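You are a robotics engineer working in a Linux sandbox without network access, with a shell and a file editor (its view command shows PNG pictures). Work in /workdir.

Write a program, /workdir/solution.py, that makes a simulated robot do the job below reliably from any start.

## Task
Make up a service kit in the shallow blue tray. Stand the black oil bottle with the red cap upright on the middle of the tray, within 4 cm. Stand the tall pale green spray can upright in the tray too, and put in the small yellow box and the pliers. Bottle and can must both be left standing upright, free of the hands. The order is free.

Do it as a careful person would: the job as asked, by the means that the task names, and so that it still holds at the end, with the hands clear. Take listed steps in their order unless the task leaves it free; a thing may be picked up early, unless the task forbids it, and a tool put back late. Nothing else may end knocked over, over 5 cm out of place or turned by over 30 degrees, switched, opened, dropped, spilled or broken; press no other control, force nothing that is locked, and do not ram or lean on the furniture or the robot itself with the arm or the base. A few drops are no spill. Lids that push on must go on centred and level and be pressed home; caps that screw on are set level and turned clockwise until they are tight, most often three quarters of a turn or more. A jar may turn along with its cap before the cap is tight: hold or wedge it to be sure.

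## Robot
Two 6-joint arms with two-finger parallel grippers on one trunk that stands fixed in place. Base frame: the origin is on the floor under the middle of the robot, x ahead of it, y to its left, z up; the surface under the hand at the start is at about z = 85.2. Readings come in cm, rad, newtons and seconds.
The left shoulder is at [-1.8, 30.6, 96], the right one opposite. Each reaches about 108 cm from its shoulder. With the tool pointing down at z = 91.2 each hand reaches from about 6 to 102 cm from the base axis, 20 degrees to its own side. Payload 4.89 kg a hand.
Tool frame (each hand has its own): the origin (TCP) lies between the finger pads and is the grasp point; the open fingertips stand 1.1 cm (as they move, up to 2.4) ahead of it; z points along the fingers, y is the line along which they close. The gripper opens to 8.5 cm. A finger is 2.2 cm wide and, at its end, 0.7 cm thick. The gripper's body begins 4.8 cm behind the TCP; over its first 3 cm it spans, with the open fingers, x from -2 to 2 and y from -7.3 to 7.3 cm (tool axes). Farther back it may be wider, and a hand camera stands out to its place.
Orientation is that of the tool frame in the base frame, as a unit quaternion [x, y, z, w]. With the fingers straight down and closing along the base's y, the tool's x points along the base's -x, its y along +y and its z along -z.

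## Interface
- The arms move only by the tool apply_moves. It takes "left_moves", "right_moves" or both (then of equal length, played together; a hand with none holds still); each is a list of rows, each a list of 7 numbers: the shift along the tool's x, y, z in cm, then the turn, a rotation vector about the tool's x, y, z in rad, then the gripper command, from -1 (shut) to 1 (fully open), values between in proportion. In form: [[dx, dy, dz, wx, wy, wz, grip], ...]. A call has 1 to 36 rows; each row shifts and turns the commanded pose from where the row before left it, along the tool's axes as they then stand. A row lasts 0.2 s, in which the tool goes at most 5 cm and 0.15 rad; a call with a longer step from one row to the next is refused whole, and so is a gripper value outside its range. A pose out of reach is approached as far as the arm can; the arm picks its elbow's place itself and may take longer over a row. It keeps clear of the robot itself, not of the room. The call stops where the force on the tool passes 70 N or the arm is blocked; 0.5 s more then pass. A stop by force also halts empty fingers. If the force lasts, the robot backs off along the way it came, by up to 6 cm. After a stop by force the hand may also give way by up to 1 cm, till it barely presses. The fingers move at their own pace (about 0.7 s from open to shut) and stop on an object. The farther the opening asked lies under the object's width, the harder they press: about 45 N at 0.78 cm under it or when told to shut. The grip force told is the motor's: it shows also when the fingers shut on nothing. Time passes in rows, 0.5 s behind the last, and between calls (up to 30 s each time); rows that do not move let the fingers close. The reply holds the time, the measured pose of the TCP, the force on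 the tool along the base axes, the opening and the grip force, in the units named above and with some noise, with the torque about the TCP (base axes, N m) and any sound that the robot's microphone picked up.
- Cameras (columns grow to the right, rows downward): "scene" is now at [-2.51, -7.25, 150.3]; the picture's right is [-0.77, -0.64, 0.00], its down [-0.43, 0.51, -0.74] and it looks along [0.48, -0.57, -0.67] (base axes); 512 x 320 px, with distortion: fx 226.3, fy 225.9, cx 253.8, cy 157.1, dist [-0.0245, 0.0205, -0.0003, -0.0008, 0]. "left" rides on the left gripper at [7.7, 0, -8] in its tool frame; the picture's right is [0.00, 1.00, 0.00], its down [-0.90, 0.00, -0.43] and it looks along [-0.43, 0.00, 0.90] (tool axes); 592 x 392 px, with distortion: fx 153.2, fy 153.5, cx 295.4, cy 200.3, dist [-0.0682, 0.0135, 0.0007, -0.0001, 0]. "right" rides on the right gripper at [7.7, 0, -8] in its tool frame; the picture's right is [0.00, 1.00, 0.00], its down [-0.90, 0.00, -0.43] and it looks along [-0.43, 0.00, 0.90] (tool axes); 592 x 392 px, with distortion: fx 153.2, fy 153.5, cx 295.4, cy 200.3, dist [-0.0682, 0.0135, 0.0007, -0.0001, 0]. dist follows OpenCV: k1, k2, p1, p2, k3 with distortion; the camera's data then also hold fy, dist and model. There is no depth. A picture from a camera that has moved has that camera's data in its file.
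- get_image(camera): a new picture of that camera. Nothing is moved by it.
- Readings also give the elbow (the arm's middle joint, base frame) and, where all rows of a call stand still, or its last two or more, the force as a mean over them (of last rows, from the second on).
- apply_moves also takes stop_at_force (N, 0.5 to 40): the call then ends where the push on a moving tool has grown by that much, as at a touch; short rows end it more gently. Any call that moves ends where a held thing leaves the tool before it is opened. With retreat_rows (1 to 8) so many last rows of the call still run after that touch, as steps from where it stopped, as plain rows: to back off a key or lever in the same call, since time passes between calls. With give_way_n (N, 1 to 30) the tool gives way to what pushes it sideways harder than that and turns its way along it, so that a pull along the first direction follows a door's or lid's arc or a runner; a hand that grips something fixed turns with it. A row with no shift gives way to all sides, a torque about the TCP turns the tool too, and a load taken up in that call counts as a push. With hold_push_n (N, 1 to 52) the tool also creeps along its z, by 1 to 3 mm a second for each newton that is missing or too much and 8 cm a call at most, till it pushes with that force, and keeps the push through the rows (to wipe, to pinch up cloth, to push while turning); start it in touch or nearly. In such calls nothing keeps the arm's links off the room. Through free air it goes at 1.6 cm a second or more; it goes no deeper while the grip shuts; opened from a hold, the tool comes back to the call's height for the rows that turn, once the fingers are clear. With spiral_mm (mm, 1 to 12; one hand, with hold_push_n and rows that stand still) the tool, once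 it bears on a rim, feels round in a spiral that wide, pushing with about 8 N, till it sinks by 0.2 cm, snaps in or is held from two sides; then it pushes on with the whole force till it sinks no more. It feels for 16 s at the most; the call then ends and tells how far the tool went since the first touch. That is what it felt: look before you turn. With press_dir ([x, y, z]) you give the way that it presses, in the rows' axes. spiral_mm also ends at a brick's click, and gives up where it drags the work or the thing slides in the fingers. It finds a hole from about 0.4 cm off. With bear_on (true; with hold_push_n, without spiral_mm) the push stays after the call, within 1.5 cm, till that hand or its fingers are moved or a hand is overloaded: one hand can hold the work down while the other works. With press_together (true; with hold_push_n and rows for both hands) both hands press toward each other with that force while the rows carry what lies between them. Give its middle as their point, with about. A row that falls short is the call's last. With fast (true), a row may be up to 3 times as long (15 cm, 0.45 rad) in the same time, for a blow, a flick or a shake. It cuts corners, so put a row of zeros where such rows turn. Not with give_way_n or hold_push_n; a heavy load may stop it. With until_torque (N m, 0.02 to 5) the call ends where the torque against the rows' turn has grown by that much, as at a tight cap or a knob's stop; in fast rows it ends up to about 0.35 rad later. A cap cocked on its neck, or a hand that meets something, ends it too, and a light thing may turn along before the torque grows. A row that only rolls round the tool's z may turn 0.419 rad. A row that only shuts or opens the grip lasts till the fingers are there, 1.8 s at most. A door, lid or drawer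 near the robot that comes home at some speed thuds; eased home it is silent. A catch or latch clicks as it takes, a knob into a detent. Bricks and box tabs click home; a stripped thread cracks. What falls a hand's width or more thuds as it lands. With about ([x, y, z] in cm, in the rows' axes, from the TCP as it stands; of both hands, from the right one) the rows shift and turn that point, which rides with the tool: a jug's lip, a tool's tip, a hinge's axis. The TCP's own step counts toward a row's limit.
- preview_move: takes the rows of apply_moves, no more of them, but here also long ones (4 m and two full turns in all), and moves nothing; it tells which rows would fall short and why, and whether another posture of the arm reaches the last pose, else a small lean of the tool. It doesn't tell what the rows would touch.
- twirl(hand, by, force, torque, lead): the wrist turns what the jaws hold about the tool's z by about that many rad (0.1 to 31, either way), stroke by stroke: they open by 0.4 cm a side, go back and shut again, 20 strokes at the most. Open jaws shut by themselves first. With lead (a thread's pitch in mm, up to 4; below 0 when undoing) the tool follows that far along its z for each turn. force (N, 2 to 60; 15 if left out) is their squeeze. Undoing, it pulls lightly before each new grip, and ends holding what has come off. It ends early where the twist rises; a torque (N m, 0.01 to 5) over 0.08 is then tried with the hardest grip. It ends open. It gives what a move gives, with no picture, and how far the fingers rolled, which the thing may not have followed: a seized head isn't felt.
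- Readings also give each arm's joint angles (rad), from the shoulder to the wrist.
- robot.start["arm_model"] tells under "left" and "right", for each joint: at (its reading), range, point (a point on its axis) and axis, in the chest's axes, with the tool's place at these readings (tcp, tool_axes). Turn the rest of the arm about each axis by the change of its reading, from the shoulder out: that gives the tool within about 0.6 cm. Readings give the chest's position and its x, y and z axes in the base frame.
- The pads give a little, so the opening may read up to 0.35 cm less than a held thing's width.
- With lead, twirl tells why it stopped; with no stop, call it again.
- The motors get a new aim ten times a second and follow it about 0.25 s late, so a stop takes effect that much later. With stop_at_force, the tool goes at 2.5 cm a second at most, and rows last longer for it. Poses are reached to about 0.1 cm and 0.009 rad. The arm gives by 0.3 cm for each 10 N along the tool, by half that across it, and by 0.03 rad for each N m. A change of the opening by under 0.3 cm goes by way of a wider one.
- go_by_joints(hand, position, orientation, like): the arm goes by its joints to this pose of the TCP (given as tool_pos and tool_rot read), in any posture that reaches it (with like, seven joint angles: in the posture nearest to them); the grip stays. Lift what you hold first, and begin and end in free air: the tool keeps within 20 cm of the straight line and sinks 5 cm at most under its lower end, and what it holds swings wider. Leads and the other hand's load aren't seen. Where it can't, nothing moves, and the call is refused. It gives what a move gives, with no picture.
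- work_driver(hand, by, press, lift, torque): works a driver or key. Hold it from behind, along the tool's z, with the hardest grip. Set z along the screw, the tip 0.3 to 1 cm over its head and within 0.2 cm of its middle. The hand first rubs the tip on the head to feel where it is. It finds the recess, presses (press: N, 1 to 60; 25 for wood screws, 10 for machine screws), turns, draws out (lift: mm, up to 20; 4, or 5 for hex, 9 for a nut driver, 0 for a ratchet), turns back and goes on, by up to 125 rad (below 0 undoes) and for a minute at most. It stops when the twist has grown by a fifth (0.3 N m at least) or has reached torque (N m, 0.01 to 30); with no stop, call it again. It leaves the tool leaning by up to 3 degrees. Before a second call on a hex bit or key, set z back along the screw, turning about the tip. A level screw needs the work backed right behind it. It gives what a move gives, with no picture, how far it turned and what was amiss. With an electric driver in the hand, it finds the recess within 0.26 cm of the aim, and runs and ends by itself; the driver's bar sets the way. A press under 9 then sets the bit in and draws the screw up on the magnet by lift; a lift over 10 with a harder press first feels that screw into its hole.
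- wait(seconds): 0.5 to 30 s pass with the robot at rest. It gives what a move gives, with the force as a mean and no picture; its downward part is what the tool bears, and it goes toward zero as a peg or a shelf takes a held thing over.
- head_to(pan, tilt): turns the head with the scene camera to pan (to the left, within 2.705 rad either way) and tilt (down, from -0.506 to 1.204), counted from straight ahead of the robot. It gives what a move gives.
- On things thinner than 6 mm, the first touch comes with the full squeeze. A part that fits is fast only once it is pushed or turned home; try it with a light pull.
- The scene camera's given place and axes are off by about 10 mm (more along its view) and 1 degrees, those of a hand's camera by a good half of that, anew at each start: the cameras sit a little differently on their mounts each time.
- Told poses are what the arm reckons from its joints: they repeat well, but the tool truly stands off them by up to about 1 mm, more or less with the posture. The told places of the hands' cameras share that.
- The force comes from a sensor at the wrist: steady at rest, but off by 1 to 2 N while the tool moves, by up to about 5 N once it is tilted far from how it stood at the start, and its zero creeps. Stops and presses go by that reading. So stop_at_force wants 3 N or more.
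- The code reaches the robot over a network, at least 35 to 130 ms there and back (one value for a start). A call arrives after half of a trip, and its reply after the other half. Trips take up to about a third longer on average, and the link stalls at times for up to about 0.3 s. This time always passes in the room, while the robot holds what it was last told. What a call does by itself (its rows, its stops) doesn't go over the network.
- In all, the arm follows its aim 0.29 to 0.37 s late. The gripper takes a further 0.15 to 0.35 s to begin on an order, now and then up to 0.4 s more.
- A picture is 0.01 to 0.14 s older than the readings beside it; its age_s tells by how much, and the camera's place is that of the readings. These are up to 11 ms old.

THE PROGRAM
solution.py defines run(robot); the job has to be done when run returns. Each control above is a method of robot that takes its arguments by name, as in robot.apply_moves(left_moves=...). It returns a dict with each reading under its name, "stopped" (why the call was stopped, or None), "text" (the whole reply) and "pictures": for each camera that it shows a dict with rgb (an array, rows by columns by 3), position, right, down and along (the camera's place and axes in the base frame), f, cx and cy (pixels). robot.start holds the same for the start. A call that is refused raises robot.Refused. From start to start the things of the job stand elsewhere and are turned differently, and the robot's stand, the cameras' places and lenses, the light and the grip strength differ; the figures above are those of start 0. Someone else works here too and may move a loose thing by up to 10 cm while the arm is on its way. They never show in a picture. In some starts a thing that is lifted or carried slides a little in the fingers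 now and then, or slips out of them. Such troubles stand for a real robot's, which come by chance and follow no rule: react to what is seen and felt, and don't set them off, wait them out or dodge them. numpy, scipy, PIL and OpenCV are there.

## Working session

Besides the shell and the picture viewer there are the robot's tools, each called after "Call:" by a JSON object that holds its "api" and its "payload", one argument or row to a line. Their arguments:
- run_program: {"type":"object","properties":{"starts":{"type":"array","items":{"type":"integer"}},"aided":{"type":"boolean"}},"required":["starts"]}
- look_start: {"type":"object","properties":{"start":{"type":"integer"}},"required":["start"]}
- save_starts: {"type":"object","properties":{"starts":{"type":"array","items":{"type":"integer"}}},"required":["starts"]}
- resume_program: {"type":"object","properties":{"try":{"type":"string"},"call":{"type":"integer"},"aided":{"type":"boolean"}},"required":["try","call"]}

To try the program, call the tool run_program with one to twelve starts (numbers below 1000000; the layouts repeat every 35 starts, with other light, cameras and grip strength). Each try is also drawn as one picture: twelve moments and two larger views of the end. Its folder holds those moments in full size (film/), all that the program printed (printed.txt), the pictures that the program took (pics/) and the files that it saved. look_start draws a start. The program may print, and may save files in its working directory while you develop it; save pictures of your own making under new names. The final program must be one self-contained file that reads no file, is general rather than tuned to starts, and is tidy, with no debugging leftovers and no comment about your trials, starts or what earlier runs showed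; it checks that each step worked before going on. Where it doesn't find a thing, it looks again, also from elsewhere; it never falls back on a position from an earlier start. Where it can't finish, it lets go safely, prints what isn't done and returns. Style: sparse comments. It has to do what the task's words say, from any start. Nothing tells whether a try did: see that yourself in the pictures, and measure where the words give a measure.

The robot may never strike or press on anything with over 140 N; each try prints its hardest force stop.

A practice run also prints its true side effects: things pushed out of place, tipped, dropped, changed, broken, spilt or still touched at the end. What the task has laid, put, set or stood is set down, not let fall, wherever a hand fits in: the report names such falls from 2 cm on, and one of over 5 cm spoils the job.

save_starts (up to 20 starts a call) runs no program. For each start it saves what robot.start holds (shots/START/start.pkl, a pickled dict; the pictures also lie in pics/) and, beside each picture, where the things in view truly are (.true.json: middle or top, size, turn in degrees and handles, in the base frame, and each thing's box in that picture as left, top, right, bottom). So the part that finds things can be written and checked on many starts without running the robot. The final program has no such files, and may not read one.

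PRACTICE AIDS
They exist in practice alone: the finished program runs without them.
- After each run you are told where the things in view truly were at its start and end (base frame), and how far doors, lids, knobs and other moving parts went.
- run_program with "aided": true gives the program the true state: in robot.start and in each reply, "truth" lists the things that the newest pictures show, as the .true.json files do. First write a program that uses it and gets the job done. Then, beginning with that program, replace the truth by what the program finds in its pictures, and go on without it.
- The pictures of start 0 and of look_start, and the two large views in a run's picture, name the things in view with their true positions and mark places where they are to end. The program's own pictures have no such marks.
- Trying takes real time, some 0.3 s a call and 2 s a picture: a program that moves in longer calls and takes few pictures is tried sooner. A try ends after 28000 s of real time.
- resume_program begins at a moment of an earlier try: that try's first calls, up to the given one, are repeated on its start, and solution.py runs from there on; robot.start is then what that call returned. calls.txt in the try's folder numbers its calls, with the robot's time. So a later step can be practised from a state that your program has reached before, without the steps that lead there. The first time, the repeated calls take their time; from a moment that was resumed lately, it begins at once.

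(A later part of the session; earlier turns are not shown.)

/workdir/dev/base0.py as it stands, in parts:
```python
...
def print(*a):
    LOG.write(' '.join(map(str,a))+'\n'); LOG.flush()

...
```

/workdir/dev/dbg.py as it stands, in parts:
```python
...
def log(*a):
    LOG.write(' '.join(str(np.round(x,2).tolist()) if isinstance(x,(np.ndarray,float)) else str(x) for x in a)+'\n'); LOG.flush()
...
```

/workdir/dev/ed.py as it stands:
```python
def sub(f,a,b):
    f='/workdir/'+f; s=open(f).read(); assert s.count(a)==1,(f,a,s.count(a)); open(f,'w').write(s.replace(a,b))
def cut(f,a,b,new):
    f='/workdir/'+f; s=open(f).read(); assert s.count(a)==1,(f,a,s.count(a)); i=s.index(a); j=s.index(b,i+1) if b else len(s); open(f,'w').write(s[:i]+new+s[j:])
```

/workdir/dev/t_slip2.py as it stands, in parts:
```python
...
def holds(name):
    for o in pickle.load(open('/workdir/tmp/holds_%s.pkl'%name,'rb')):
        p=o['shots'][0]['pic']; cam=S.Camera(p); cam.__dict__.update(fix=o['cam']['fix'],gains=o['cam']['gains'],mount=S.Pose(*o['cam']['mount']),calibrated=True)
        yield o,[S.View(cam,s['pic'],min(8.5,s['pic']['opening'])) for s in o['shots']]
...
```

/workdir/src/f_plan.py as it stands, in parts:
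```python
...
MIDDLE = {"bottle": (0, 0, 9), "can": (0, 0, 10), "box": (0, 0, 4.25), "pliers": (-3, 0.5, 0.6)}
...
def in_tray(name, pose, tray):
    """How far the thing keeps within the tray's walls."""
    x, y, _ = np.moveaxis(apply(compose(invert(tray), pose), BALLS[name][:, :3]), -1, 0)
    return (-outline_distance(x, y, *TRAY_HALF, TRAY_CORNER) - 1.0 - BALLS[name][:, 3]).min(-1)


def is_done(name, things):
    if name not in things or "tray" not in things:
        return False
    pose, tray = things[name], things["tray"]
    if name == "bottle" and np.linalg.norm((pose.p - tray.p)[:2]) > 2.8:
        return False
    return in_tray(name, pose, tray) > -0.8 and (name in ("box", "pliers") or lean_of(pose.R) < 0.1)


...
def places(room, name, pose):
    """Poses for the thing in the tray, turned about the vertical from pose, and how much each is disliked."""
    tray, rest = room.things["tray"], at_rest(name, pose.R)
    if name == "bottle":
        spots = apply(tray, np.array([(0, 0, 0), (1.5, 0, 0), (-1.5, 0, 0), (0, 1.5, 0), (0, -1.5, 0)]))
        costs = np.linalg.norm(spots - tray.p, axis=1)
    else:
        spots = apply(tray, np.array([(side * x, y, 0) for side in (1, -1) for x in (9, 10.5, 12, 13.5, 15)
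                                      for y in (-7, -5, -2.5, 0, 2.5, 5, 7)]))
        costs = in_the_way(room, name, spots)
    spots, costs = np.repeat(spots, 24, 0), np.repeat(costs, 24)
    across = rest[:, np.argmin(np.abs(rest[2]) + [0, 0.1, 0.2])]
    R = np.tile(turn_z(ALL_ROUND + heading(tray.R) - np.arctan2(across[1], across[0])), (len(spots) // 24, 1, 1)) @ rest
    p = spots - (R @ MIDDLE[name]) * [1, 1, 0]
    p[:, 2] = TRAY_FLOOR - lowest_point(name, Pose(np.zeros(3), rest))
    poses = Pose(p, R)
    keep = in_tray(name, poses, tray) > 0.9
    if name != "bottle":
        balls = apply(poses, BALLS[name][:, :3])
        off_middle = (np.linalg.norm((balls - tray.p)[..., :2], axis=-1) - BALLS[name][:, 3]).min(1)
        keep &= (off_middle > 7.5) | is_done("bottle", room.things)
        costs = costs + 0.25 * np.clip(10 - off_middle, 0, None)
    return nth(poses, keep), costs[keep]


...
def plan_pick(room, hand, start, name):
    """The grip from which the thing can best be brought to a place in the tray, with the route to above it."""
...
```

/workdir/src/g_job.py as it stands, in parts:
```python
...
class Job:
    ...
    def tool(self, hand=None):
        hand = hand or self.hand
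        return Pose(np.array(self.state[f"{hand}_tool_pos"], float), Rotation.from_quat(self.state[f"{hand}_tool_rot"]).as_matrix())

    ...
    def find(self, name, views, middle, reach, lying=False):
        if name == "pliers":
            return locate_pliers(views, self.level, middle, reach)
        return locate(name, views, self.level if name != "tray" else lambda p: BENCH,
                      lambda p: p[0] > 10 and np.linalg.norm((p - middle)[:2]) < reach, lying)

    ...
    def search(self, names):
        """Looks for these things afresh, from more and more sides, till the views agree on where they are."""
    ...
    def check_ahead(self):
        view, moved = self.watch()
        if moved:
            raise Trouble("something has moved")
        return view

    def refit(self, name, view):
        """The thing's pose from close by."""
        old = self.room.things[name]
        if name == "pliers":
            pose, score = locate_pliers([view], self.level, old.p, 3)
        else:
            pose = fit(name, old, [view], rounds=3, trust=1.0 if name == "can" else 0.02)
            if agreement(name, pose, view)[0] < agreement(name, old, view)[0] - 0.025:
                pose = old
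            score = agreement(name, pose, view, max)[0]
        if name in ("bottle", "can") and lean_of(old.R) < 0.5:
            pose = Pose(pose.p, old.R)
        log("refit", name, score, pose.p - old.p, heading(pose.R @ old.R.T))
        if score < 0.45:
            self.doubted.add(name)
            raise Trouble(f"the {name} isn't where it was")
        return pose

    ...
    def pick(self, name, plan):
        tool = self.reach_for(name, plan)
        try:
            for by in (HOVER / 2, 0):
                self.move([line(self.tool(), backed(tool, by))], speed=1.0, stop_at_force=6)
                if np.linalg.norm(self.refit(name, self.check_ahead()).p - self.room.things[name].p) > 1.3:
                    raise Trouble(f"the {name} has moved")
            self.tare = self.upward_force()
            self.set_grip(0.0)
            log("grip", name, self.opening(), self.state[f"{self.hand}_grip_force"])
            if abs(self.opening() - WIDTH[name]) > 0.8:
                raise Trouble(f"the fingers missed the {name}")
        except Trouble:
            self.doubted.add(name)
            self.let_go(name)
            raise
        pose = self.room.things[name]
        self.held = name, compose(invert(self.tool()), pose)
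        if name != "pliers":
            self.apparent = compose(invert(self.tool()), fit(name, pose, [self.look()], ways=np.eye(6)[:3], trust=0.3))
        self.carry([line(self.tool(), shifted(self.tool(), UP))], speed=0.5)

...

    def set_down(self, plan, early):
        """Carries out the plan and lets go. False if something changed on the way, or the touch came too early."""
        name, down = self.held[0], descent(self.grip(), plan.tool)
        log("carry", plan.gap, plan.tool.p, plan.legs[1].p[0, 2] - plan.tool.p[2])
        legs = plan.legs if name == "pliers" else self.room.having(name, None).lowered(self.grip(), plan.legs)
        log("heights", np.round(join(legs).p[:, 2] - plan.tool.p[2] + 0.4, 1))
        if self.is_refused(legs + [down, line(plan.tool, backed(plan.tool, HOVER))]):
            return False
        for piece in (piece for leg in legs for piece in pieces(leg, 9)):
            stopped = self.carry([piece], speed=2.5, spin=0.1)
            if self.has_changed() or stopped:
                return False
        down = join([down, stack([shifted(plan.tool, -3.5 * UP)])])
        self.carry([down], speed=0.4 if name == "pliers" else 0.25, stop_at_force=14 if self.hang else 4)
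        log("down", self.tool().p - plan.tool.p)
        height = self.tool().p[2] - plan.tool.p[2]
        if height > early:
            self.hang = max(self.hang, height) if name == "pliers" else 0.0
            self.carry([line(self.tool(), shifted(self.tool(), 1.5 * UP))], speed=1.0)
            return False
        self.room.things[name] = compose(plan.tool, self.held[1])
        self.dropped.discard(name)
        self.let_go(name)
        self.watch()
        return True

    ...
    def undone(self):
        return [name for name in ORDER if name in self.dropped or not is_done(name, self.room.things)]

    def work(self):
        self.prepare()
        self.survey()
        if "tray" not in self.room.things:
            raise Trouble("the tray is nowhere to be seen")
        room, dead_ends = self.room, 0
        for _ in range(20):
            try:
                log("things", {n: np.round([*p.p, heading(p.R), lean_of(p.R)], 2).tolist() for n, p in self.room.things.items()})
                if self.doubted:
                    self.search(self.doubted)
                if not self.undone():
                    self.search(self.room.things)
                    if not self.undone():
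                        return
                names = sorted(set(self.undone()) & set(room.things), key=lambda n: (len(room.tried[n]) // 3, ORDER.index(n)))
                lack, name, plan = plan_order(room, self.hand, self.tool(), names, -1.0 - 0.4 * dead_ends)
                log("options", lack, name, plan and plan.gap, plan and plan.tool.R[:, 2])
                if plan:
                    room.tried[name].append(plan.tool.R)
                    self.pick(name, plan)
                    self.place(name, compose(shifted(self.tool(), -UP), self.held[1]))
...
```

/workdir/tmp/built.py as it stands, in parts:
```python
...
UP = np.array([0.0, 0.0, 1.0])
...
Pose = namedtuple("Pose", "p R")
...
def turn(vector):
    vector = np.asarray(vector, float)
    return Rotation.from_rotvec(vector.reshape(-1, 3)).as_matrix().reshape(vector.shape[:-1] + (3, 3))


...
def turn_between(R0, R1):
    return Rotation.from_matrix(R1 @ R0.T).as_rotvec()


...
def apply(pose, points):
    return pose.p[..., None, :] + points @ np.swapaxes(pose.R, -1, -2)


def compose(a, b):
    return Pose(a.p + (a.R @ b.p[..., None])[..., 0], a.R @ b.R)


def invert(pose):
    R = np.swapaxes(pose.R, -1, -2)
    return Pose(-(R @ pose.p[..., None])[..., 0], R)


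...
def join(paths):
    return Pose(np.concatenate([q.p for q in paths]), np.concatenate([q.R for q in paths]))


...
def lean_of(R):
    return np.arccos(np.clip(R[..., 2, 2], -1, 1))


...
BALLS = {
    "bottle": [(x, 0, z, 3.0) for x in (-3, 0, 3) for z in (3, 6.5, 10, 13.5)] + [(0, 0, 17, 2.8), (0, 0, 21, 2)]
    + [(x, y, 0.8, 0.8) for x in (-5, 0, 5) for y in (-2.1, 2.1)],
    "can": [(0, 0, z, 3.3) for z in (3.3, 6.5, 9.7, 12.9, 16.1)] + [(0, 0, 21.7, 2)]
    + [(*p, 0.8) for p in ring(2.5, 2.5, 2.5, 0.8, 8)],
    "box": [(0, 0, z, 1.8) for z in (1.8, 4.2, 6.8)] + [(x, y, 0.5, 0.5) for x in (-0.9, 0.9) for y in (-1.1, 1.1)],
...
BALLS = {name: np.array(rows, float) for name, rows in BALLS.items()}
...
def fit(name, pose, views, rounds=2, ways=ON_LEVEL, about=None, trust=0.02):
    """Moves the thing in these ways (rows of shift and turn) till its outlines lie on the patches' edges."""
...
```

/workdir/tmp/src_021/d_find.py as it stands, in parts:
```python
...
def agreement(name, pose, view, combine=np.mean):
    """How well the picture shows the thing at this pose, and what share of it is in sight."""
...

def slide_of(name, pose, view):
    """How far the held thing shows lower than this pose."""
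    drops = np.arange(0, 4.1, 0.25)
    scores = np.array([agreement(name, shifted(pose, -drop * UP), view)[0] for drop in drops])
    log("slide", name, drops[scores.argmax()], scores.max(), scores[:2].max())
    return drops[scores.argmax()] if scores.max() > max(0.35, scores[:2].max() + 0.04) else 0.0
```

```bash
cd /workdir && cp -r src tmp/src_023 && cd dev && cat > /tmp/e1.py <<'EOF'
from ed import *
cut('src/d_find.py','def slide_of(',None,'''def slip_of(name, pose, view):
    """The way in which the held thing shows to have slid down from this pose, and the box to have swung; or None."""
    middle = apply(pose, np.array([MIDDLE[name]]))[0]
    swings = turn(np.outer((0, -0.2, 0.2, -0.38, 0.38) if name == "box" else [0], view.tool.R[:, 1]))
    slips = [[Pose(middle - R @ middle - drop * UP, R) for drop in np.arange(0, 4.1, 0.25)] for R in swings]
    scores = np.array([[agreement(name, compose(slip, pose), view)[0] for slip in row] for row in slips])
    scores[0, :2] += 0.04
    scores[1:] -= 0.11
    swing, drop = np.unravel_index(scores.argmax(), scores.shape)
    log("slide", name, swing, drop / 4, scores.max(), scores[0, :2].max())
    return slips[swing][drop] if scores.max() > 0.35 and (swing or drop > 1) else None
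''')
cut('src/g_job.py','        if name == "pliers":\n            return moved','    def set_down','''        slip = name != "pliers" and slip_of(name, compose(tool, self.apparent), view)
        if slip:
            slip = compose(invert(tool), compose(slip, tool))
            self.held, self.apparent = (name, compose(slip, in_hand)), compose(slip, self.apparent)
        return moved or bool(slip)

''')
sub('src/g_job.py','''    def refit(self, name, view):
        """The thing's pose from close by."""''','''    def refit(self, name, view, least_gain=-0.025):
        """The thing's pose from close by, if that agrees better with the picture than the known one."""''')
sub('src/g_job.py','agreement(name, old, view)[0] - 0.025:','agreement(name, old, view)[0] + least_gain:')
sub('src/g_job.py','self.refit(name, self.check_ahead()).p - self.room','self.refit(name, self.check_ahead(), 0.18).p - self.room')
sub('src/g_job.py','''                if not self.undone():
                    self.search(self.room.things)
''','''                self.leave_fallen()
                if not self.undone():
                    self.search(self.room.things)
''')
sub('src/g_job.py','''    def work(self):
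''','''    def leave_fallen(self):
        """What has slipped into the tray and lies well there is set down anew only where the hand gets at it with ease."""
        for name in [name for name in self.dropped if is_done(name, self.room.things)]:
            plan = len(self.room.tried[name]) < 4 and plan_pick(self.room, self.hand, self.tool(), name)
            if not plan or plan.gap < 0.3:
                print(f"The {name} slipped from the fingers into the tray; left there.")
                self.dropped.remove(name)

    def work(self):
''')
sub('src/f_plan.py','''def is_done(name, things):
    if name not in things or "tray" not in things:
        return False
    pose, tray = things[name], things["tray"]
    if name == "bottle" and np.linalg.norm((pose.p - tray.p)[:2]) > 2.8:
        return False
    return in_tray(name, pose, tray) > -0.8 and (name in ("box", "pliers") or lean_of(pose.R) < 0.1)
''','''def off_middle(name, pose, tray):
    return (np.linalg.norm((apply(pose, BALLS[name][:, :3]) - tray.p)[..., :2], axis=-1) - BALLS[name][:, 3]).min(-1)


def is_done(name, things):
    if name not in things or "tray" not in things:
        return False
    pose, tray = things[name], things["tray"]
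    if name == "bottle":
        well_placed = np.linalg.norm((pose.p - tray.p)[:2]) < 2.8
    else:
        well_placed = off_middle(name, pose, tray) > 4 or is_done("bottle", things)
    return well_placed and in_tray(name, pose, tray) > -0.8 and (name in ("box", "pliers") or lean_of(pose.R) < 0.1)
''')
sub('src/f_plan.py','''        balls = apply(poses, BALLS[name][:, :3])
        off_middle = (np.linalg.norm((balls - tray.p)[..., :2], axis=-1) - BALLS[name][:, 3]).min(1)
        keep &= (off_middle > 7.5) | is_done("bottle", room.things)
        costs = costs + 0.25 * np.clip(10 - off_middle, 0, None)
''','''        aside = off_middle(name, poses, tray)
        keep &= (aside > 7.5) | is_done("bottle", room.things)
        costs = costs + 0.25 * np.clip(10 - aside, 0, None)
''')
EOF
PYTHONPATH=. python /tmp/e1.py && cd .. && python dev/mk.py && cat dev/t_slip2.py | head -30; cat dev/t_find.py | head -20
```

```text
1659 lines
from t_run import *
import itertools
def holds(name):
    for o in pickle.load(open('/workdir/tmp/holds_%s.pkl'%name,'rb')):
        p=o['shots'][0]['pic']; cam=S.Camera(p); cam.__dict__.update(fix=o['cam']['fix'],gains=o['cam']['gains'],mount=S.Pose(*o['cam']['mount']),calibrated=True)
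        yield o,[S.View(cam,s['pic'],min(8.5,s['pic']['opening'])) for s in o['shots']]
def slip(name,pose,view,trust):
    side=view.tool.R[:,1]; fw=np.cross(side,S.UP); mid=S.apply(pose,np.array([S.MIDDLE[name]]))[0]
    ways=np.array([[*fw,0,0,0],[*S.UP,0,0,0],[0,0,0,*side]])
    opts=[S.shifted(pose,-d*S.UP) for d in (0,1,2,3,4)]
    best=max(opts,key=lambda p:S.agreement(name,p,view)[0])
    return S.fit(name,best,[view],rounds=3,ways=ways,about=view.tool.p,trust=trust)
if __name__=='__main__':
    name=sys.argv[1]; trust=float(sys.argv[2]); E=[]
    for o,V in holds(name):
        if len(V)<2: continue
        ref=S.fit(name,S.compose(V[0].tool,S.Pose(*o['in_hand'])),[V[0]],ways=np.eye(6)[:3],trust=0.3); ref=slip(name,ref,V[0],trust); app=S.compose(S.invert(V[0].tool),ref)
        t0=o['shots'][0]['true']; row=[]; bad=False
        if not t0: continue
        c0=V[0].tool.R.T@(np.array(t0['centre'])-V[0].tool.p); M=np.array([(0,0,t0['size'][2]/2)])
        for s,v in zip(o['shots'][1:],V[1:]):
            if not s['true']: continue
            p0=S.compose(v.tool,app); p=slip(name,p0,v,trust); tilt=np.degrees(S.turn_between(p0.R,p.R)@v.tool.R[:,1]); dz=(S.apply(p,M)-S.apply(p0,M))[0,2]
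            tz=(np.array(s['true']['centre'])-v.tool.p-v.tool.R@c0)[2]; tt=s['true'].get('tilt',0)-t0.get('tilt',0)
            E.append((abs(tilt)-abs(tt),dz-tz)); row.append('%.0f/%d %.1f/%.1f (%.2f>%.2f)'%(tilt,tt,dz,tz,S.agreement(name,p0,v)[0],S.agreement(name,p,v)[0])); bad|=abs(E[-1][0])>4 or abs(E[-1][1])>.7 or abs(tt)>4
        if bad: print(o['tag'],' | '.join(row[:8]))
    E=np.abs(E); print(name,len(E),'tilt err pct 50/90/99',np.percentile(E[:,0],[50,90,99]).round(1),'dz',np.percentile(E[:,1],[50,90,99]).round(2))
from lib import *
fix=pickle.load(open('/workdir/tmp/fix.pkl','rb'))
N={'tray':'blue parts tray','bottle':'motor oil bottle','can':'parts cleaner can','box':'yellow spark plug box'}
PER={'tray':180,'bottle':180,'can':1e-3,'box':90,'pliers':360}
def pliers_pose(t,off=126):
    p=S.standing(*t['centre'][:2],np.radians(t['yaw'])); return S.compose(p,S.Pose(np.array([-.8,3.3,0]),S.turn_z(np.radians(off))))
def true_poses(T):
    P={n:S.standing(*T[k]['centre'][:2],np.radians(T[k]['yaw'])) for n,k in N.items() if k in T}
    if 'blue pliers' in T: P['pliers']=pliers_pose(T['blue pliers'])
    return P
def err(n,r,P):
    if r is None: return '%s NONE'%n
    return '%s %.2f %3.0f° s%.2f%s'%(n,np.linalg.norm((r.pose.p-P[n].p)[:2]),S.wrap(np.degrees(S.heading(r.pose.R)-S.heading(P[n].R)),PER[n]),r.score,'' if r.pose.R[2,2]>.9 else ' LYING')
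level=lambda p: S.BENCH+0*p[...,0]
if __name__=='__main__':
  for s in SET:
    D=load(s); cam,V,T,mid=views_of(D,fix[s]); P=true_poses(T); out=[]
    for n in N:
        t=time.time(); r=S.locate(n,V,level,lambda p:np.linalg.norm((p-mid)[:2])<60); out.append(err(n,r,P)+' %.1fs'%(time.time()-t))
    t=time.time(); r=S.locate_pliers(V,level,mid,45); out.append(err('pliers',r,P)+' %.1fs'%(time.time()-t))
```

```bash
cd /workdir/dev && cat > t_slip4.py <<'EOF'
from t_slip2 import *
name=sys.argv[1]; n=0; tt0=0
for o,V in holds(name):
    if len(V)<2: continue
    ref=S.fit(name,S.compose(V[0].tool,S.Pose(*o['in_hand'])),[V[0]],ways=np.eye(6)[:3],trust=0.3); app=S.compose(S.invert(V[0].tool),ref); app0=app
    t0=o['shots'][0]['true']; row=[]; bad=False
    if not t0: continue
    c0=V[0].tool.R.T@(np.array(t0['centre'])-V[0].tool.p); M=np.array([S.MIDDLE[name]])
    for s,v in zip(o['shots'][1:],V[1:]):
        if not s['true']: continue
        t=time.process_time(); sl=S.slip_of(name,S.compose(v.tool,app),v); tt0+=time.process_time()-t; n+=1
        if sl: app=S.compose(S.compose(S.invert(v.tool),S.compose(sl,v.tool)),app)
        a,b=S.compose(v.tool,app0),S.compose(v.tool,app)
        tr=np.array(s['true']['centre'])-v.tool.p-v.tool.R@c0; tt=s['true'].get('tilt',0)-t0.get('tilt',0)
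        tilt=np.degrees(S.turn_between(a.R,b.R)@v.tool.R[:,1]); dz=(S.apply(b,M)-S.apply(a,M))[0,2]
        row.append('%.0f/%d %.1f/%.1f'%(tilt,tt,dz,tr[2])); bad|=abs(tilt)>1 or abs(tt)>6 or abs(dz-tr[2])>.7
    if bad: print(o['tag'],' | '.join(row[:8]))
print(n,tt0/n)
EOF
python t_slip4.py box 2>&1 | tail -20
```

```text
016/7/87 22/16 -1.5/-0.9 | 22/19 -1.5/-0.9 | 22/19 -1.5/-0.9 | 22/19 -1.5/-1.0 | 22/19 -1.5/-0.9 | 22/19 -1.5/-1.0 | 22/19 -1.5/-1.0 | 22/19 -1.5/-1.0
021/30/40 0/2 0.0/-0.8 | 0/2 0.0/-0.7
022/2/38 0/0 0.0/-0.1 | 0/0 0.0/-0.0 | -0/22 -2.2/-2.0 | -0/22 -2.2/-2.0 | -0/22 -2.2/-2.0 | -0/22 -2.2/-2.0 | -0/22 -2.2/-2.0 | -0/22 -2.2/-2.0
022/3/41 0/0 0.0/-0.1 | -22/22 -1.5/-1.5 | -22/22 -1.5/-1.5 | -22/22 -1.5/-1.6 | -22/22 -1.5/-1.8 | -22/22 -1.5/-1.8
178 0.11644707758426973
```

Call:
{"api": "run_program", "payload": {
  "starts": [105,106,109,113,115,117,121,122,124,125,127,128],
  "aided": true
}}

```text
start 105: the program ran to its end; ended at 257 s after 158 calls; force stops 0; side effects: none; picture: runs/024_start105/film.png
truly, at the start (base frame, cm): motor oil bottle middle [50.0, -31.0, 96.3], turned 90.0 degrees; blue tray top [34.0, -53.3, 85.6], turned 92.0 degrees; parts cleaner can middle [58.5, -68.5, 95.7], turned -33.0 degrees; yellow spark plug box middle [38.2, -25.9, 89.4], turned -43.0 degrees; blue parts tray middle [34.0, -53.3, 87.1], turned 92.0 degrees; blue pliers middle [73.0, -55.0, 85.7], turned -180.0 degrees; lid middle [50.0, -31.0, 106.7], turned 90.0 degrees; sliding vice jaw middle [63.0, -24.3, 96.0], slid to 0.8 (shut 0.0, open 8.0); vice handle middle [61.6, -15.0, 86.3], turned to 576.0 degrees (shut 0.0, open 5760.0); oily rag middle [59.1, -51.2, 89.5], turned 130.0 degrees
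truly, at the end (base frame, cm): motor oil bottle middle [33.9, -53.3, 96.7], turned -10.0 degrees; blue tray top [34.0, -53.3, 85.6], turned 92.0 degrees; parts cleaner can middle [39.3, -65.3, 96.1], turned -49.0 degrees; yellow spark plug box middle [28.5, -40.0, 89.8], turned -134.0 degrees; blue parts tray middle [34.0, -53.3, 87.1], turned 92.0 degrees; blue pliers middle [34.4, -45.0, 86.1], turned 71.0 degrees; spray button middle [39.3, -65.3, 108.0], slid to -0.0 (shut 0.0, open 0.3); lid middle [33.9, -53.3, 107.1], turned -10.0 degrees; oily rag middle [59.1, -51.2, 89.5], turned 130.0 degrees
truly, parts that move: sliding vice jaw slides from 0 (shut) to 80 (open) mm: 8 at the start, 8 to 8 on the way, 8 at the end; vice handle turns from 0 (shut) to 5760 (open) degrees: 576 at the start, 576 to 576 on the way, 576 at the end; spray button slides from 0 (shut) to 3 (open) mm: -0 at the start, -0 to -0 on the way, -0 at the end; pliers handle turns from 0 (shut) to 32 (open) degrees: -0 at the start, -0 to -0 on the way, -0 at the end
The kit is complete.

start 106: the program ran to its end; ended at 244 s after 160 calls; force stops 0; side effects: none; picture: runs/024_start106/film.png
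truly, at the start (base frame, cm): motor oil bottle middle [50.0, -31.0, 96.3], turned 90.0 degrees; blue tray top [34.0, -53.3, 85.6], turned 92.0 degrees; parts cleaner can middle [66.4, -81.1, 95.7], turned -129.0 degrees; yellow spark plug box middle [33.0, -24.3, 89.4], turned -87.0 degrees; blue parts tray middle [34.0, -53.3, 87.1], turned 92.0 degrees; blue pliers middle [73.0, -55.0, 85.7], turned -180.0 degrees; lid middle [50.0, -31.0, 106.7], turned 90.0 degrees; sliding vice jaw middle [63.0, -24.3, 96.0], slid to 0.8 (shut 0.0, open 8.0); vice handle middle [61.6, -15.0, 86.3], turned to 576.0 degrees (shut 0.0, open 5760.0); oily rag middle [59.1, -51.2, 89.5], turned 130.0 degrees
truly, at the end (base frame, cm): motor oil bottle middle [33.8, -53.5, 96.7], turned -11.0 degrees; blue tray top [34.0, -53.3, 85.6], turned 92.0 degrees; parts cleaner can middle [39.3, -65.3, 96.1], turned -141.0 degrees; yellow spark plug box middle [35.9, -38.5, 89.8], turned -117.0 degrees; blue parts tray middle [34.0, -53.3, 87.1], turned 92.0 degrees; blue pliers middle [33.0, -42.2, 86.1], turned -125.0 degrees; spray button middle [39.3, -65.3, 108.0], slid to -0.0 (shut 0.0, open 0.3); lid middle [33.8, -53.5, 107.1], turned -11.0 degrees; oily rag middle [59.1, -51.2, 89.5], turned 130.0 degrees
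truly, parts that move: sliding vice jaw slides from 0 (shut) to 80 (open) mm: 8 at the start, 8 to 8 on the way, 8 at the end; vice handle turns from 0 (shut) to 5760 (open) degrees: 576 at the start, 576 to 576 on the way, 576 at the end; spray button slides from 0 (shut) to 3 (open) mm: -0 at the start, -0 to -0 on the way, -0 at the end; pliers handle turns from 0 (shut) to 32 (open) degrees: -0 at the start, -0 to -0 on the way, -0 at the end
The kit is complete.

start 109: the program ran to its end; ended at 246 s after 171 calls; force stops 0; side effects: none; picture: runs/024_start109/film.png
truly, at the start (base frame, cm): motor oil bottle middle [50.0, -36.0, 96.3], turned 90.0 degrees; blue tray top [34.0, -58.3, 85.6], turned 92.0 degrees; parts cleaner can middle [57.7, -80.2, 95.7], turned 98.0 degrees; yellow spark plug box middle [38.1, -30.4, 89.4], turned -22.0 degrees; blue parts tray middle [34.0, -58.3, 87.1], turned 92.0 degrees; blue pliers middle [73.0, -60.0, 85.7], turned -180.0 degrees; lid middle [50.0, -36.0, 106.7], turned 90.0 degrees; oily rag middle [59.1, -56.2, 89.5], turned 130.0 degrees; vice handle middle [61.6, -20.0, 86.3], turned to 576.0 degrees (shut 0.0, open 5760.0); sliding vice jaw middle [63.0, -29.3, 96.0], slid to 0.8 (shut 0.0, open 8.0)
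truly, at the end (base frame, cm): motor oil bottle middle [34.2, -58.4, 96.7], turned 167.0 degrees; blue tray top [34.0, -58.3, 85.6], turned 92.0 degrees; parts cleaner can middle [39.1, -70.3, 96.1], turned 96.0 degrees; yellow spark plug box middle [38.4, -44.8, 89.8], turned -88.0 degrees; blue parts tray middle [34.0, -58.3, 87.1], turned 92.0 degrees; blue pliers middle [33.4, -47.0, 86.1], turned -140.0 degrees; spray button middle [39.1, -70.3, 108.0], slid to -0.0 (shut 0.0, open 0.3); lid middle [34.2, -58.4, 107.1], turned 167.0 degrees
truly, parts that move: vice handle turns from 0 (shut) to 5760 (open) degrees: 576 at the start, 576 to 576 on the way, 576 at the end; sliding vice jaw slides from 0 (shut) to 80 (open) mm: 8 at the start, 8 to 8 on the way, 8 at the end; spray button slides from 0 (shut) to 3 (open) mm: -0 at the start, -0 to -0 on the way, -0 at the end; pliers handle turns from 0 (shut) to 32 (open) degrees: -0 at the start, -0 to -0 on the way, -0 at the end
The kit is complete.

start 113: the program ran to its end; ended at 329 s after 210 calls; force stops 0; side effects: none; picture: runs/024_start113/film.png
truly, at the start (base frame, cm): motor oil bottle middle [48.4, -28.1, 96.3], turned -177.0 degrees; blue tray top [34.0, -53.3, 85.6], turned 92.0 degrees; parts cleaner can middle [59.3, -68.6, 95.7], turned 179.0 degrees; yellow spark plug box middle [37.1, -26.6, 89.4], turned -34.0 degrees; blue parts tray middle [34.0, -53.3, 87.1], turned 92.0 degrees; blue pliers middle [73.0, -55.0, 85.7], turned -180.0 degrees; lid middle [48.4, -28.1, 106.7], turned -177.0 degrees; sliding vice jaw middle [63.0, -24.3, 96.0], slid to 0.8 (shut 0.0, open 8.0); vice handle middle [61.6, -15.0, 86.3], turned to 576.0 degrees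 (shut 0.0, open 5760.0)
truly, at the end (base frame, cm): motor oil bottle middle [34.1, -53.2, 96.7], turned -172.0 degrees; blue tray top [34.0, -53.3, 85.6], turned 92.0 degrees; parts cleaner can middle [40.3, -64.8, 96.1], turned 162.0 degrees; yellow spark plug box middle [26.7, -40.0, 89.8], turned -58.0 degrees; blue parts tray middle [34.0, -53.3, 87.1], turned 92.0 degrees; blue pliers middle [34.9, -43.4, 86.1], turned 71.0 degrees; spray button middle [40.3, -64.8, 108.0], slid to -0.0 (shut 0.0, open 0.3); lid middle [34.1, -53.2, 107.1], turned -172.0 degrees; oily rag middle [59.1, -51.2, 89.5], turned 130.0 degrees
truly, parts that move: sliding vice jaw slides from 0 (shut) to 80 (open) mm: 8 at the start, 8 to 8 on the way, 8 at the end; vice handle turns from 0 (shut) to 5760 (open) degrees: 576 at the start, 576 to 576 on the way, 576 at the end; spray button slides from 0 (shut) to 3 (open) mm: -0 at the start, -0 to -0 on the way, -0 at the end; pliers handle turns from 0 (shut) to 32 (open) degrees: -0 at the start, -0 to -0 on the way, -0 at the end
The kit is complete.

start 115: the program ran to its end; ended at 259 s after 170 calls; force stops 0; side effects: none; picture: runs/024_start115/film.png
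truly, at the start (base frame, cm): motor oil bottle middle [47.6, -29.9, 96.3], turned 17.0 degrees; blue tray top [34.0, -58.3, 85.6], turned 92.0 degrees; parts cleaner can middle [60.6, -70.9, 95.7], turned -137.0 degrees; yellow spark plug box middle [35.3, -30.6, 89.4], turned -74.0 degrees; blue parts tray middle [34.0, -58.3, 87.1], turned 92.0 degrees; blue pliers middle [74.1, -79.0, 85.7], turned -5.0 degrees; lid middle [47.6, -29.9, 106.7], turned 17.0 degrees; vice handle middle [61.6, -20.0, 86.3], turned to 576.0 degrees (shut 0.0, open 5760.0); sliding vice jaw middle [63.0, -29.3, 96.0], slid to 0.8 (shut 0.0, open 8.0); oily rag middle [59.1, -56.2, 89.5], turned 130.0 degrees
truly, at the end (base frame, cm): motor oil bottle middle [33.8, -58.3, 96.7], turned -23.0 degrees; blue tray top [34.0, -58.3, 85.6], turned 92.0 degrees; parts cleaner can middle [41.6, -71.5, 96.1], turned -157.0 degrees; yellow spark plug box middle [34.3, -70.3, 89.8], turned -134.0 degrees; blue parts tray middle [34.0, -58.3, 87.1], turned 92.0 degrees; blue pliers middle [34.0, -48.5, 86.1], turned 71.0 degrees; spray button middle [41.6, -71.5, 108.0], slid to -0.0 (shut 0.0, open 0.3); lid middle [33.8, -58.4, 107.1], turned -23.0 degrees
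truly, parts that move: vice handle turns from 0 (shut) to 5760 (open) degrees: 576 at the start, 576 to 576 on the way, 576 at the end; sliding vice jaw slides from 0 (shut) to 80 (open) mm: 8 at the start, 8 to 8 on the way, 8 at the end; spray button slides from 0 (shut) to 3 (open) mm: -0 at the start, -0 to -0 on the way, -0 at the end; pliers handle turns from 0 (shut) to 32 (open) degrees: -0 at the start, -0 to -0 on the way, -0 at the end
The kit is complete.

start 117: the program ran to its end; ended at 241 s after 168 calls; force stops 0; side effects: none; picture: runs/024_start117/film.png
truly, at the start (base frame, cm): motor oil bottle middle [50.0, -26.0, 96.3], turned 90.0 degrees; blue tray top [34.0, -48.3, 85.6], turned 92.0 degrees; parts cleaner can middle [54.4, -64.7, 95.7], turned 118.0 degrees; yellow spark plug box middle [39.7, -23.8, 89.4], turned 103.0 degrees; blue parts tray middle [34.0, -48.3, 87.1], turned 92.0 degrees; blue pliers middle [73.8, -57.4, 85.7], turned 5.0 degrees; spray button middle [54.4, -64.7, 107.6], slid to -0.0 (shut 0.0, open 0.3); lid middle [50.0, -26.0, 106.7], turned 90.0 degrees; oily rag middle [59.1, -46.2, 89.5], turned 130.0 degrees; sliding vice jaw middle [63.0, -19.3, 96.0], slid to 0.8 (shut 0.0, open 8.0); vice handle middle [61.6, -10.0, 86.3], turned to 576.0 degrees (shut 0.0, open 5760.0); pliers handle middle [75.2, -55.5, 85.7], turned to -0.0 degrees (shut 0.0, open 32.0)
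truly, at the end (base frame, cm): motor oil bottle middle [34.4, -48.2, 96.7], turned 141.0 degrees; blue tray top [34.0, -48.3, 85.6], turned 92.0 degrees; parts cleaner can middle [39.6, -60.2, 96.1], turned 121.0 degrees; yellow spark plug box middle [28.6, -33.5, 89.8], turned 92.0 degrees; blue parts tray middle [34.0, -48.3, 87.1], turned 92.0 degrees; blue pliers middle [34.4, -38.6, 86.1], turned 70.0 degrees; lid middle [34.4, -48.2, 107.1], turned 141.0 degrees; spray button middle [39.6, -60.2, 108.0], slid to -0.0 (shut 0.0, open 0.3); pliers handle middle [33.3, -36.5, 86.1], turned to -0.0 degrees (shut 0.0, open 32.0)
truly, parts that move: spray button slides from 0 (shut) to 3 (open) mm: -0 at the start, -0 to -0 on the way, -0 at the end; sliding vice jaw slides from 0 (shut) to 80 (open) mm: 8 at the start, 8 to 8 on the way, 8 at the end; vice handle turns from 0 (shut) to 5760 (open) degrees: 576 at the start, 576 to 576 on the way, 576 at the end; pliers handle turns from 0 (shut) to 32 (open) degrees: -0 at the start, -0 to -0 on the way, -0 at the end
The kit is complete.

start 121: the program ran to its end; ended at 282 s after 187 calls; force stops 0; side effects: none; picture: runs/024_start121/film.png
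truly, at the start (base frame, cm): motor oil bottle middle [46.9, -27.3, 96.3], turned 65.0 degrees; blue tray top [31.2, -62.3, 85.6], turned -98.0 degrees; parts cleaner can middle [54.0, -66.6, 95.7], turned 52.0 degrees; yellow spark plug box middle [35.6, -32.0, 89.4], turned 51.0 degrees; blue parts tray middle [31.2, -62.3, 87.1], turned -98.0 degrees; blue pliers middle [73.8, -65.9, 85.7], turned 173.0 degrees; lid middle [46.9, -27.3, 106.7], turned 65.0 degrees; spray button middle [54.0, -66.6, 107.6], slid to -0.0 (shut 0.0, open 0.3); oily rag middle [59.1, -51.2, 89.5], turned 130.0 degrees; sliding vice jaw middle [63.0, -24.3, 96.0], slid to 0.8 (shut 0.0, open 8.0); vice handle middle [61.6, -15.0, 86.3], turned to 576.0 degrees (shut 0.0, open 5760.0); pliers handle middle [72.0, -67.4, 85.7], turned to -0.0 degrees (shut 0.0, open 32.0)
truly, at the end (base frame, cm): motor oil bottle middle [31.4, -62.1, 96.7], turned 8.0 degrees; blue tray top [31.2, -62.3, 85.6], turned -98.0 degrees; parts cleaner can middle [24.6, -73.1, 96.1], turned 19.0 degrees; yellow spark plug box middle [32.1, -75.7, 89.8], turned -24.0 degrees; blue parts tray middle [31.2, -62.3, 87.1], turned -98.0 degrees; blue pliers middle [33.1, -50.9, 86.1], turned -150.0 degrees; lid middle [31.4, -62.1, 107.1], turned 8.0 degrees; spray button middle [24.6, -73.1, 108.0], slid to -0.0 (shut 0.0, open 0.3)
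truly, parts that move: spray button slides from 0 (shut) to 3 (open) mm: -0 at the start, -0 to -0 on the way, -0 at the end; sliding vice jaw slides from 0 (shut) to 80 (open) mm: 8 at the start, 8 to 8 on the way, 8 at the end; vice handle turns from 0 (shut) to 5760 (open) degrees: 576 at the start, 576 to 576 on the way, 576 at the end; pliers handle turns from 0 (shut) to 32 (open) degrees: -0 at the start, -0 to -0 on the way, -0 at the end
The kit is complete.

start 122: the program ran to its end; ended at 253 s after 161 calls; force stops 0; side effects: none; picture: runs/024_start122/film.png
truly, at the start (base frame, cm): motor oil bottle middle [50.2, -26.5, 96.3], turned -54.0 degrees; blue tray top [31.4, -55.2, 85.6], turned -90.0 degrees; parts cleaner can middle [61.4, -68.3, 95.7], turned -48.0 degrees; yellow spark plug box middle [36.9, -23.2, 89.4], turned -2.0 degrees; blue parts tray middle [31.4, -55.2, 87.1], turned -90.0 degrees; blue pliers middle [73.0, -55.0, 85.7], turned -180.0 degrees; lid middle [50.2, -26.5, 106.7], turned -54.0 degrees; sliding vice jaw middle [63.0, -24.3, 96.0], slid to 0.8 (shut 0.0, open 8.0); vice handle middle [61.6, -15.0, 86.3], turned to 576.0 degrees (shut 0.0, open 5760.0); oily rag middle [59.1, -51.2, 89.5], turned 130.0 degrees
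truly, at the end (base frame, cm): motor oil bottle middle [31.5, -55.4, 96.7], turned 2.0 degrees; blue tray top [31.4, -55.2, 85.6], turned -90.0 degrees; parts cleaner can middle [36.5, -67.4, 96.1], turned -47.0 degrees; yellow spark plug box middle [24.7, -41.8, 89.8], turned -165.0 degrees; blue parts tray middle [31.4, -55.2, 87.1], turned -90.0 degrees; blue pliers middle [32.2, -45.6, 86.1], turned 69.0 degrees; spray button middle [36.5, -67.4, 108.0], slid to -0.0 (shut 0.0, open 0.3); lid middle [31.5, -55.4, 107.1], turned 2.0 degrees; oily rag middle [59.1, -51.2, 89.5], turned 130.0 degrees
truly, parts that move: sliding vice jaw slides from 0 (shut) to 80 (open) mm: 8 at the start, 8 to 8 on the way, 8 at the end; vice handle turns from 0 (shut) to 5760 (open) degrees: 576 at the start, 576 to 576 on the way, 576 at the end; spray button slides from 0 (shut) to 3 (open) mm: -0 at the start, -0 to -0 on the way, -0 at the end; pliers handle turns from 0 (shut) to 32 (open) degrees: -0 at the start, -0 to -0 on the way, -0 at the end
The kit is complete.

start 124: the program ran to its end; ended at 242 s after 158 calls; force stops 0; side effects: none; picture: runs/024_start124/film.png
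truly, at the start (base frame, cm): motor oil bottle middle [48.6, -33.3, 96.3], turned -145.0 degrees; blue tray top [32.7, -62.6, 85.6], turned -92.0 degrees; parts cleaner can middle [66.6, -76.3, 95.7], turned 18.0 degrees; yellow spark plug box middle [31.0, -28.6, 89.4], turned -94.0 degrees; blue parts tray middle [32.7, -62.6, 87.1], turned -92.0 degrees; blue pliers middle [73.0, -60.0, 85.7], turned -180.0 degrees; lid middle [48.6, -33.3, 106.7], turned -145.0 degrees; sliding vice jaw middle [63.0, -29.3, 96.0], slid to 0.8 (shut 0.0, open 8.0); oily rag middle [59.1, -56.2, 89.5], turned 130.0 degrees; vice handle middle [61.6, -20.0, 86.3], turned to 576.0 degrees (shut 0.0, open 5760.0)
truly, at the end (base frame, cm): motor oil bottle middle [32.7, -62.7, 96.7], turned -179.0 degrees; blue tray top [32.7, -62.6, 85.6], turned -92.0 degrees; parts cleaner can middle [37.5, -74.7, 96.1], turned 8.0 degrees; yellow spark plug box middle [27.4, -74.6, 89.8], turned -151.0 degrees; blue parts tray middle [32.7, -62.6, 87.1], turned -92.0 degrees; spray button middle [37.5, -74.7, 108.0], slid to -0.0 (shut 0.0, open 0.3); lid middle [32.7, -62.7, 107.1], turned -179.0 degrees
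truly, parts that move: sliding vice jaw slides from 0 (shut) to 80 (open) mm: 8 at the start, 8 to 8 on the way, 8 at the end; vice handle turns from 0 (shut) to 5760 (open) degrees: 576 at the start, 576 to 576 on the way, 576 at the end; spray button slides from 0 (shut) to 3 (open) mm: -0 at the start, -0 to -0 on the way, -0 at the end; pliers handle turns from 0 (shut) to 32 (open) degrees: -0 at the start, -0 to -0 on the way, -0 at the end
The kit is complete.

start 125: the program ran to its end; ended at 246 s after 166 calls; force stops 0; side effects: none; picture: runs/024_start125/film.png
truly, at the start (base frame, cm): motor oil bottle middle [48.8, -26.7, 96.3], turned -167.0 degrees; blue tray top [34.0, -53.3, 85.6], turned 92.0 degrees; parts cleaner can middle [53.3, -66.9, 95.7], turned 98.0 degrees; yellow spark plug box middle [39.0, -23.2, 89.4], turned -111.0 degrees; blue parts tray middle [34.0, -53.3, 87.1], turned 92.0 degrees; blue pliers middle [69.2, -64.2, 85.7], turned -87.0 degrees; spray button middle [53.3, -66.9, 107.6], slid to -0.0 (shut 0.0, open 0.3); lid middle [48.8, -26.7, 106.7], turned -167.0 degrees; oily rag middle [59.1, -51.2, 89.5], turned 130.0 degrees; sliding vice jaw middle [63.0, -24.3, 96.0], slid to 0.8 (shut 0.0, open 8.0); vice handle middle [61.6, -15.0, 86.3], turned to 576.0 degrees (shut 0.0, open 5760.0); pliers handle middle [71.1, -65.6, 85.7], turned to -0.0 degrees (shut 0.0, open 32.0)
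truly, at the end (base frame, cm): motor oil bottle middle [34.2, -53.4, 96.7], turned -148.0 degrees; blue tray top [34.0, -53.3, 85.6], turned 92.0 degrees; parts cleaner can middle [29.7, -65.6, 96.1], turned 107.0 degrees; yellow spark plug box middle [37.1, -67.2, 89.8], turned 153.0 degrees; blue parts tray middle [34.0, -53.3, 87.1], turned 92.0 degrees; blue pliers middle [33.7, -42.0, 86.1], turned -139.0 degrees; lid middle [34.2, -53.4, 107.1], turned -148.0 degrees; oily rag middle [59.1, -51.2, 89.5], turned 130.0 degrees
truly, parts that move: spray button slides from 0 (shut) to 3 (open) mm: -0 at the start, -0 to -0 on the way, -0 at the end; sliding vice jaw slides from 0 (shut) to 80 (open) mm: 8 at the start, 8 to 8 on the way, 8 at the end; vice handle turns from 0 (shut) to 5760 (open) degrees: 576 at the start, 576 to 576 on the way, 576 at the end; pliers handle turns from 0 (shut) to 32 (open) degrees: -0 at the start, -0 to -0 on the way, -0 at the end
The kit is complete.

start 127: the program ran to its end; ended at 236 s after 163 calls; force stops 0; side effects: oil bottle tipped; oil bottle was dropped, not set down; picture: runs/024_start127/film.png
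truly, at the start (base frame, cm): motor oil bottle middle [50.0, -31.0, 96.3], turned 90.0 degrees; blue tray top [34.0, -53.3, 85.6], turned 92.0 degrees; parts cleaner can middle [73.0, -69.0, 95.7], turned -33.0 degrees; yellow spark plug box middle [40.4, -26.3, 89.4], turned 116.0 degrees; blue parts tray middle [34.0, -53.3, 87.1], turned 92.0 degrees; blue pliers middle [73.0, -55.0, 85.7], turned -180.0 degrees; lid middle [50.0, -31.0, 106.7], turned 90.0 degrees; spray button middle [73.0, -69.0, 107.6], slid to -0.0 (shut 0.0, open 0.3); sliding vice jaw middle [63.0, -24.3, 96.0], slid to 0.8 (shut 0.0, open 8.0); oily rag middle [59.1, -51.2, 89.5], turned 130.0 degrees; vice handle middle [61.6, -15.0, 86.3], turned to 576.0 degrees (shut 0.0, open 5760.0); pliers handle middle [71.4, -56.7, 85.7], turned to -0.0 degrees (shut 0.0, open 32.0)
truly, at the end (base frame, cm): motor oil bottle middle [32.2, -37.5, 90.5], turned 84.0 degrees; blue tray top [34.0, -53.3, 85.6], turned 92.0 degrees; parts cleaner can middle [31.9, -67.0, 96.1], turned -50.0 degrees; yellow spark plug box middle [39.4, -66.7, 89.8], turned 62.0 degrees; blue parts tray middle [34.0, -53.3, 87.1], turned 92.0 degrees; lid middle [21.9, -36.6, 90.9], turned 84.0 degrees; spray button middle [31.9, -67.0, 108.0], slid to -0.0 (shut 0.0, open 0.3)
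truly, parts that move: spray button slides from 0 (shut) to 3 (open) mm: -0 at the start, -0 to -0 on the way, -0 at the end; sliding vice jaw slides from 0 (shut) to 80 (open) mm: 8 at the start, 8 to 8 on the way, 8 at the end; vice handle turns from 0 (shut) to 5760 (open) degrees: 576 at the start, 576 to 576 on the way, 576 at the end; pliers handle turns from 0 (shut) to 32 (open) degrees: -0 at the start, -0 to 0.1 on the way, 0.1 at the end
Stopped: no way to go on.
Not set down in the tray as asked: bottle.

start 128: the program ran to its end; ended at 319 s after 206 calls; force stops 0; side effects: none; picture: runs/024_start128/film.png
truly, at the start (base frame, cm): motor oil bottle middle [50.0, -31.0, 96.3], turned 90.0 degrees; blue tray top [34.0, -53.3, 85.6], turned 92.0 degrees; parts cleaner can middle [63.4, -80.1, 95.7], turned 158.0 degrees; yellow spark plug box middle [39.5, -24.4, 89.4], turned -37.0 degrees; blue parts tray middle [34.0, -53.3, 87.1], turned 92.0 degrees; blue pliers middle [73.0, -55.0, 85.7], turned -180.0 degrees; lid middle [50.0, -31.0, 106.7], turned 90.0 degrees; sliding vice jaw middle [63.0, -24.3, 96.0], slid to 0.8 (shut 0.0, open 8.0); oily rag middle [59.1, -51.2, 89.5], turned 130.0 degrees; vice handle middle [61.6, -15.0, 86.3], turned to 576.0 degrees (shut 0.0, open 5760.0)
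truly, at the end (base frame, cm): motor oil bottle middle [33.8, -53.2, 96.7], turned -174.0 degrees; blue tray top [34.0, -53.3, 85.6], turned 92.0 degrees; parts cleaner can middle [39.4, -65.2, 96.1], turned 153.0 degrees; yellow spark plug box middle [38.3, -38.2, 89.8], turned -73.0 degrees; blue parts tray middle [34.0, -53.3, 87.1], turned 92.0 degrees; blue pliers middle [33.2, -41.9, 86.1], turned -125.0 degrees; spray button middle [39.4, -65.2, 108.0], slid to -0.0 (shut 0.0, open 0.3); lid middle [33.8, -53.2, 107.1], turned -174.0 degrees; oily rag middle [59.1, -51.2, 89.5], turned 130.0 degrees
truly, parts that move: sliding vice jaw slides from 0 (shut) to 80 (open) mm: 8 at the start, 8 to 8 on the way, 8 at the end; vice handle turns from 0 (shut) to 5760 (open) degrees: 576 at the start, 576 to 576 on the way, 576 at the end; spray button slides from 0 (shut) to 3 (open) mm: -0 at the start, -0 to -0 on the way, -0 at the end; pliers handle turns from 0 (shut) to 32 (open) degrees: -0 at the start, -0 to 0.1 on the way, -0 at the end
The kit is complete.
```

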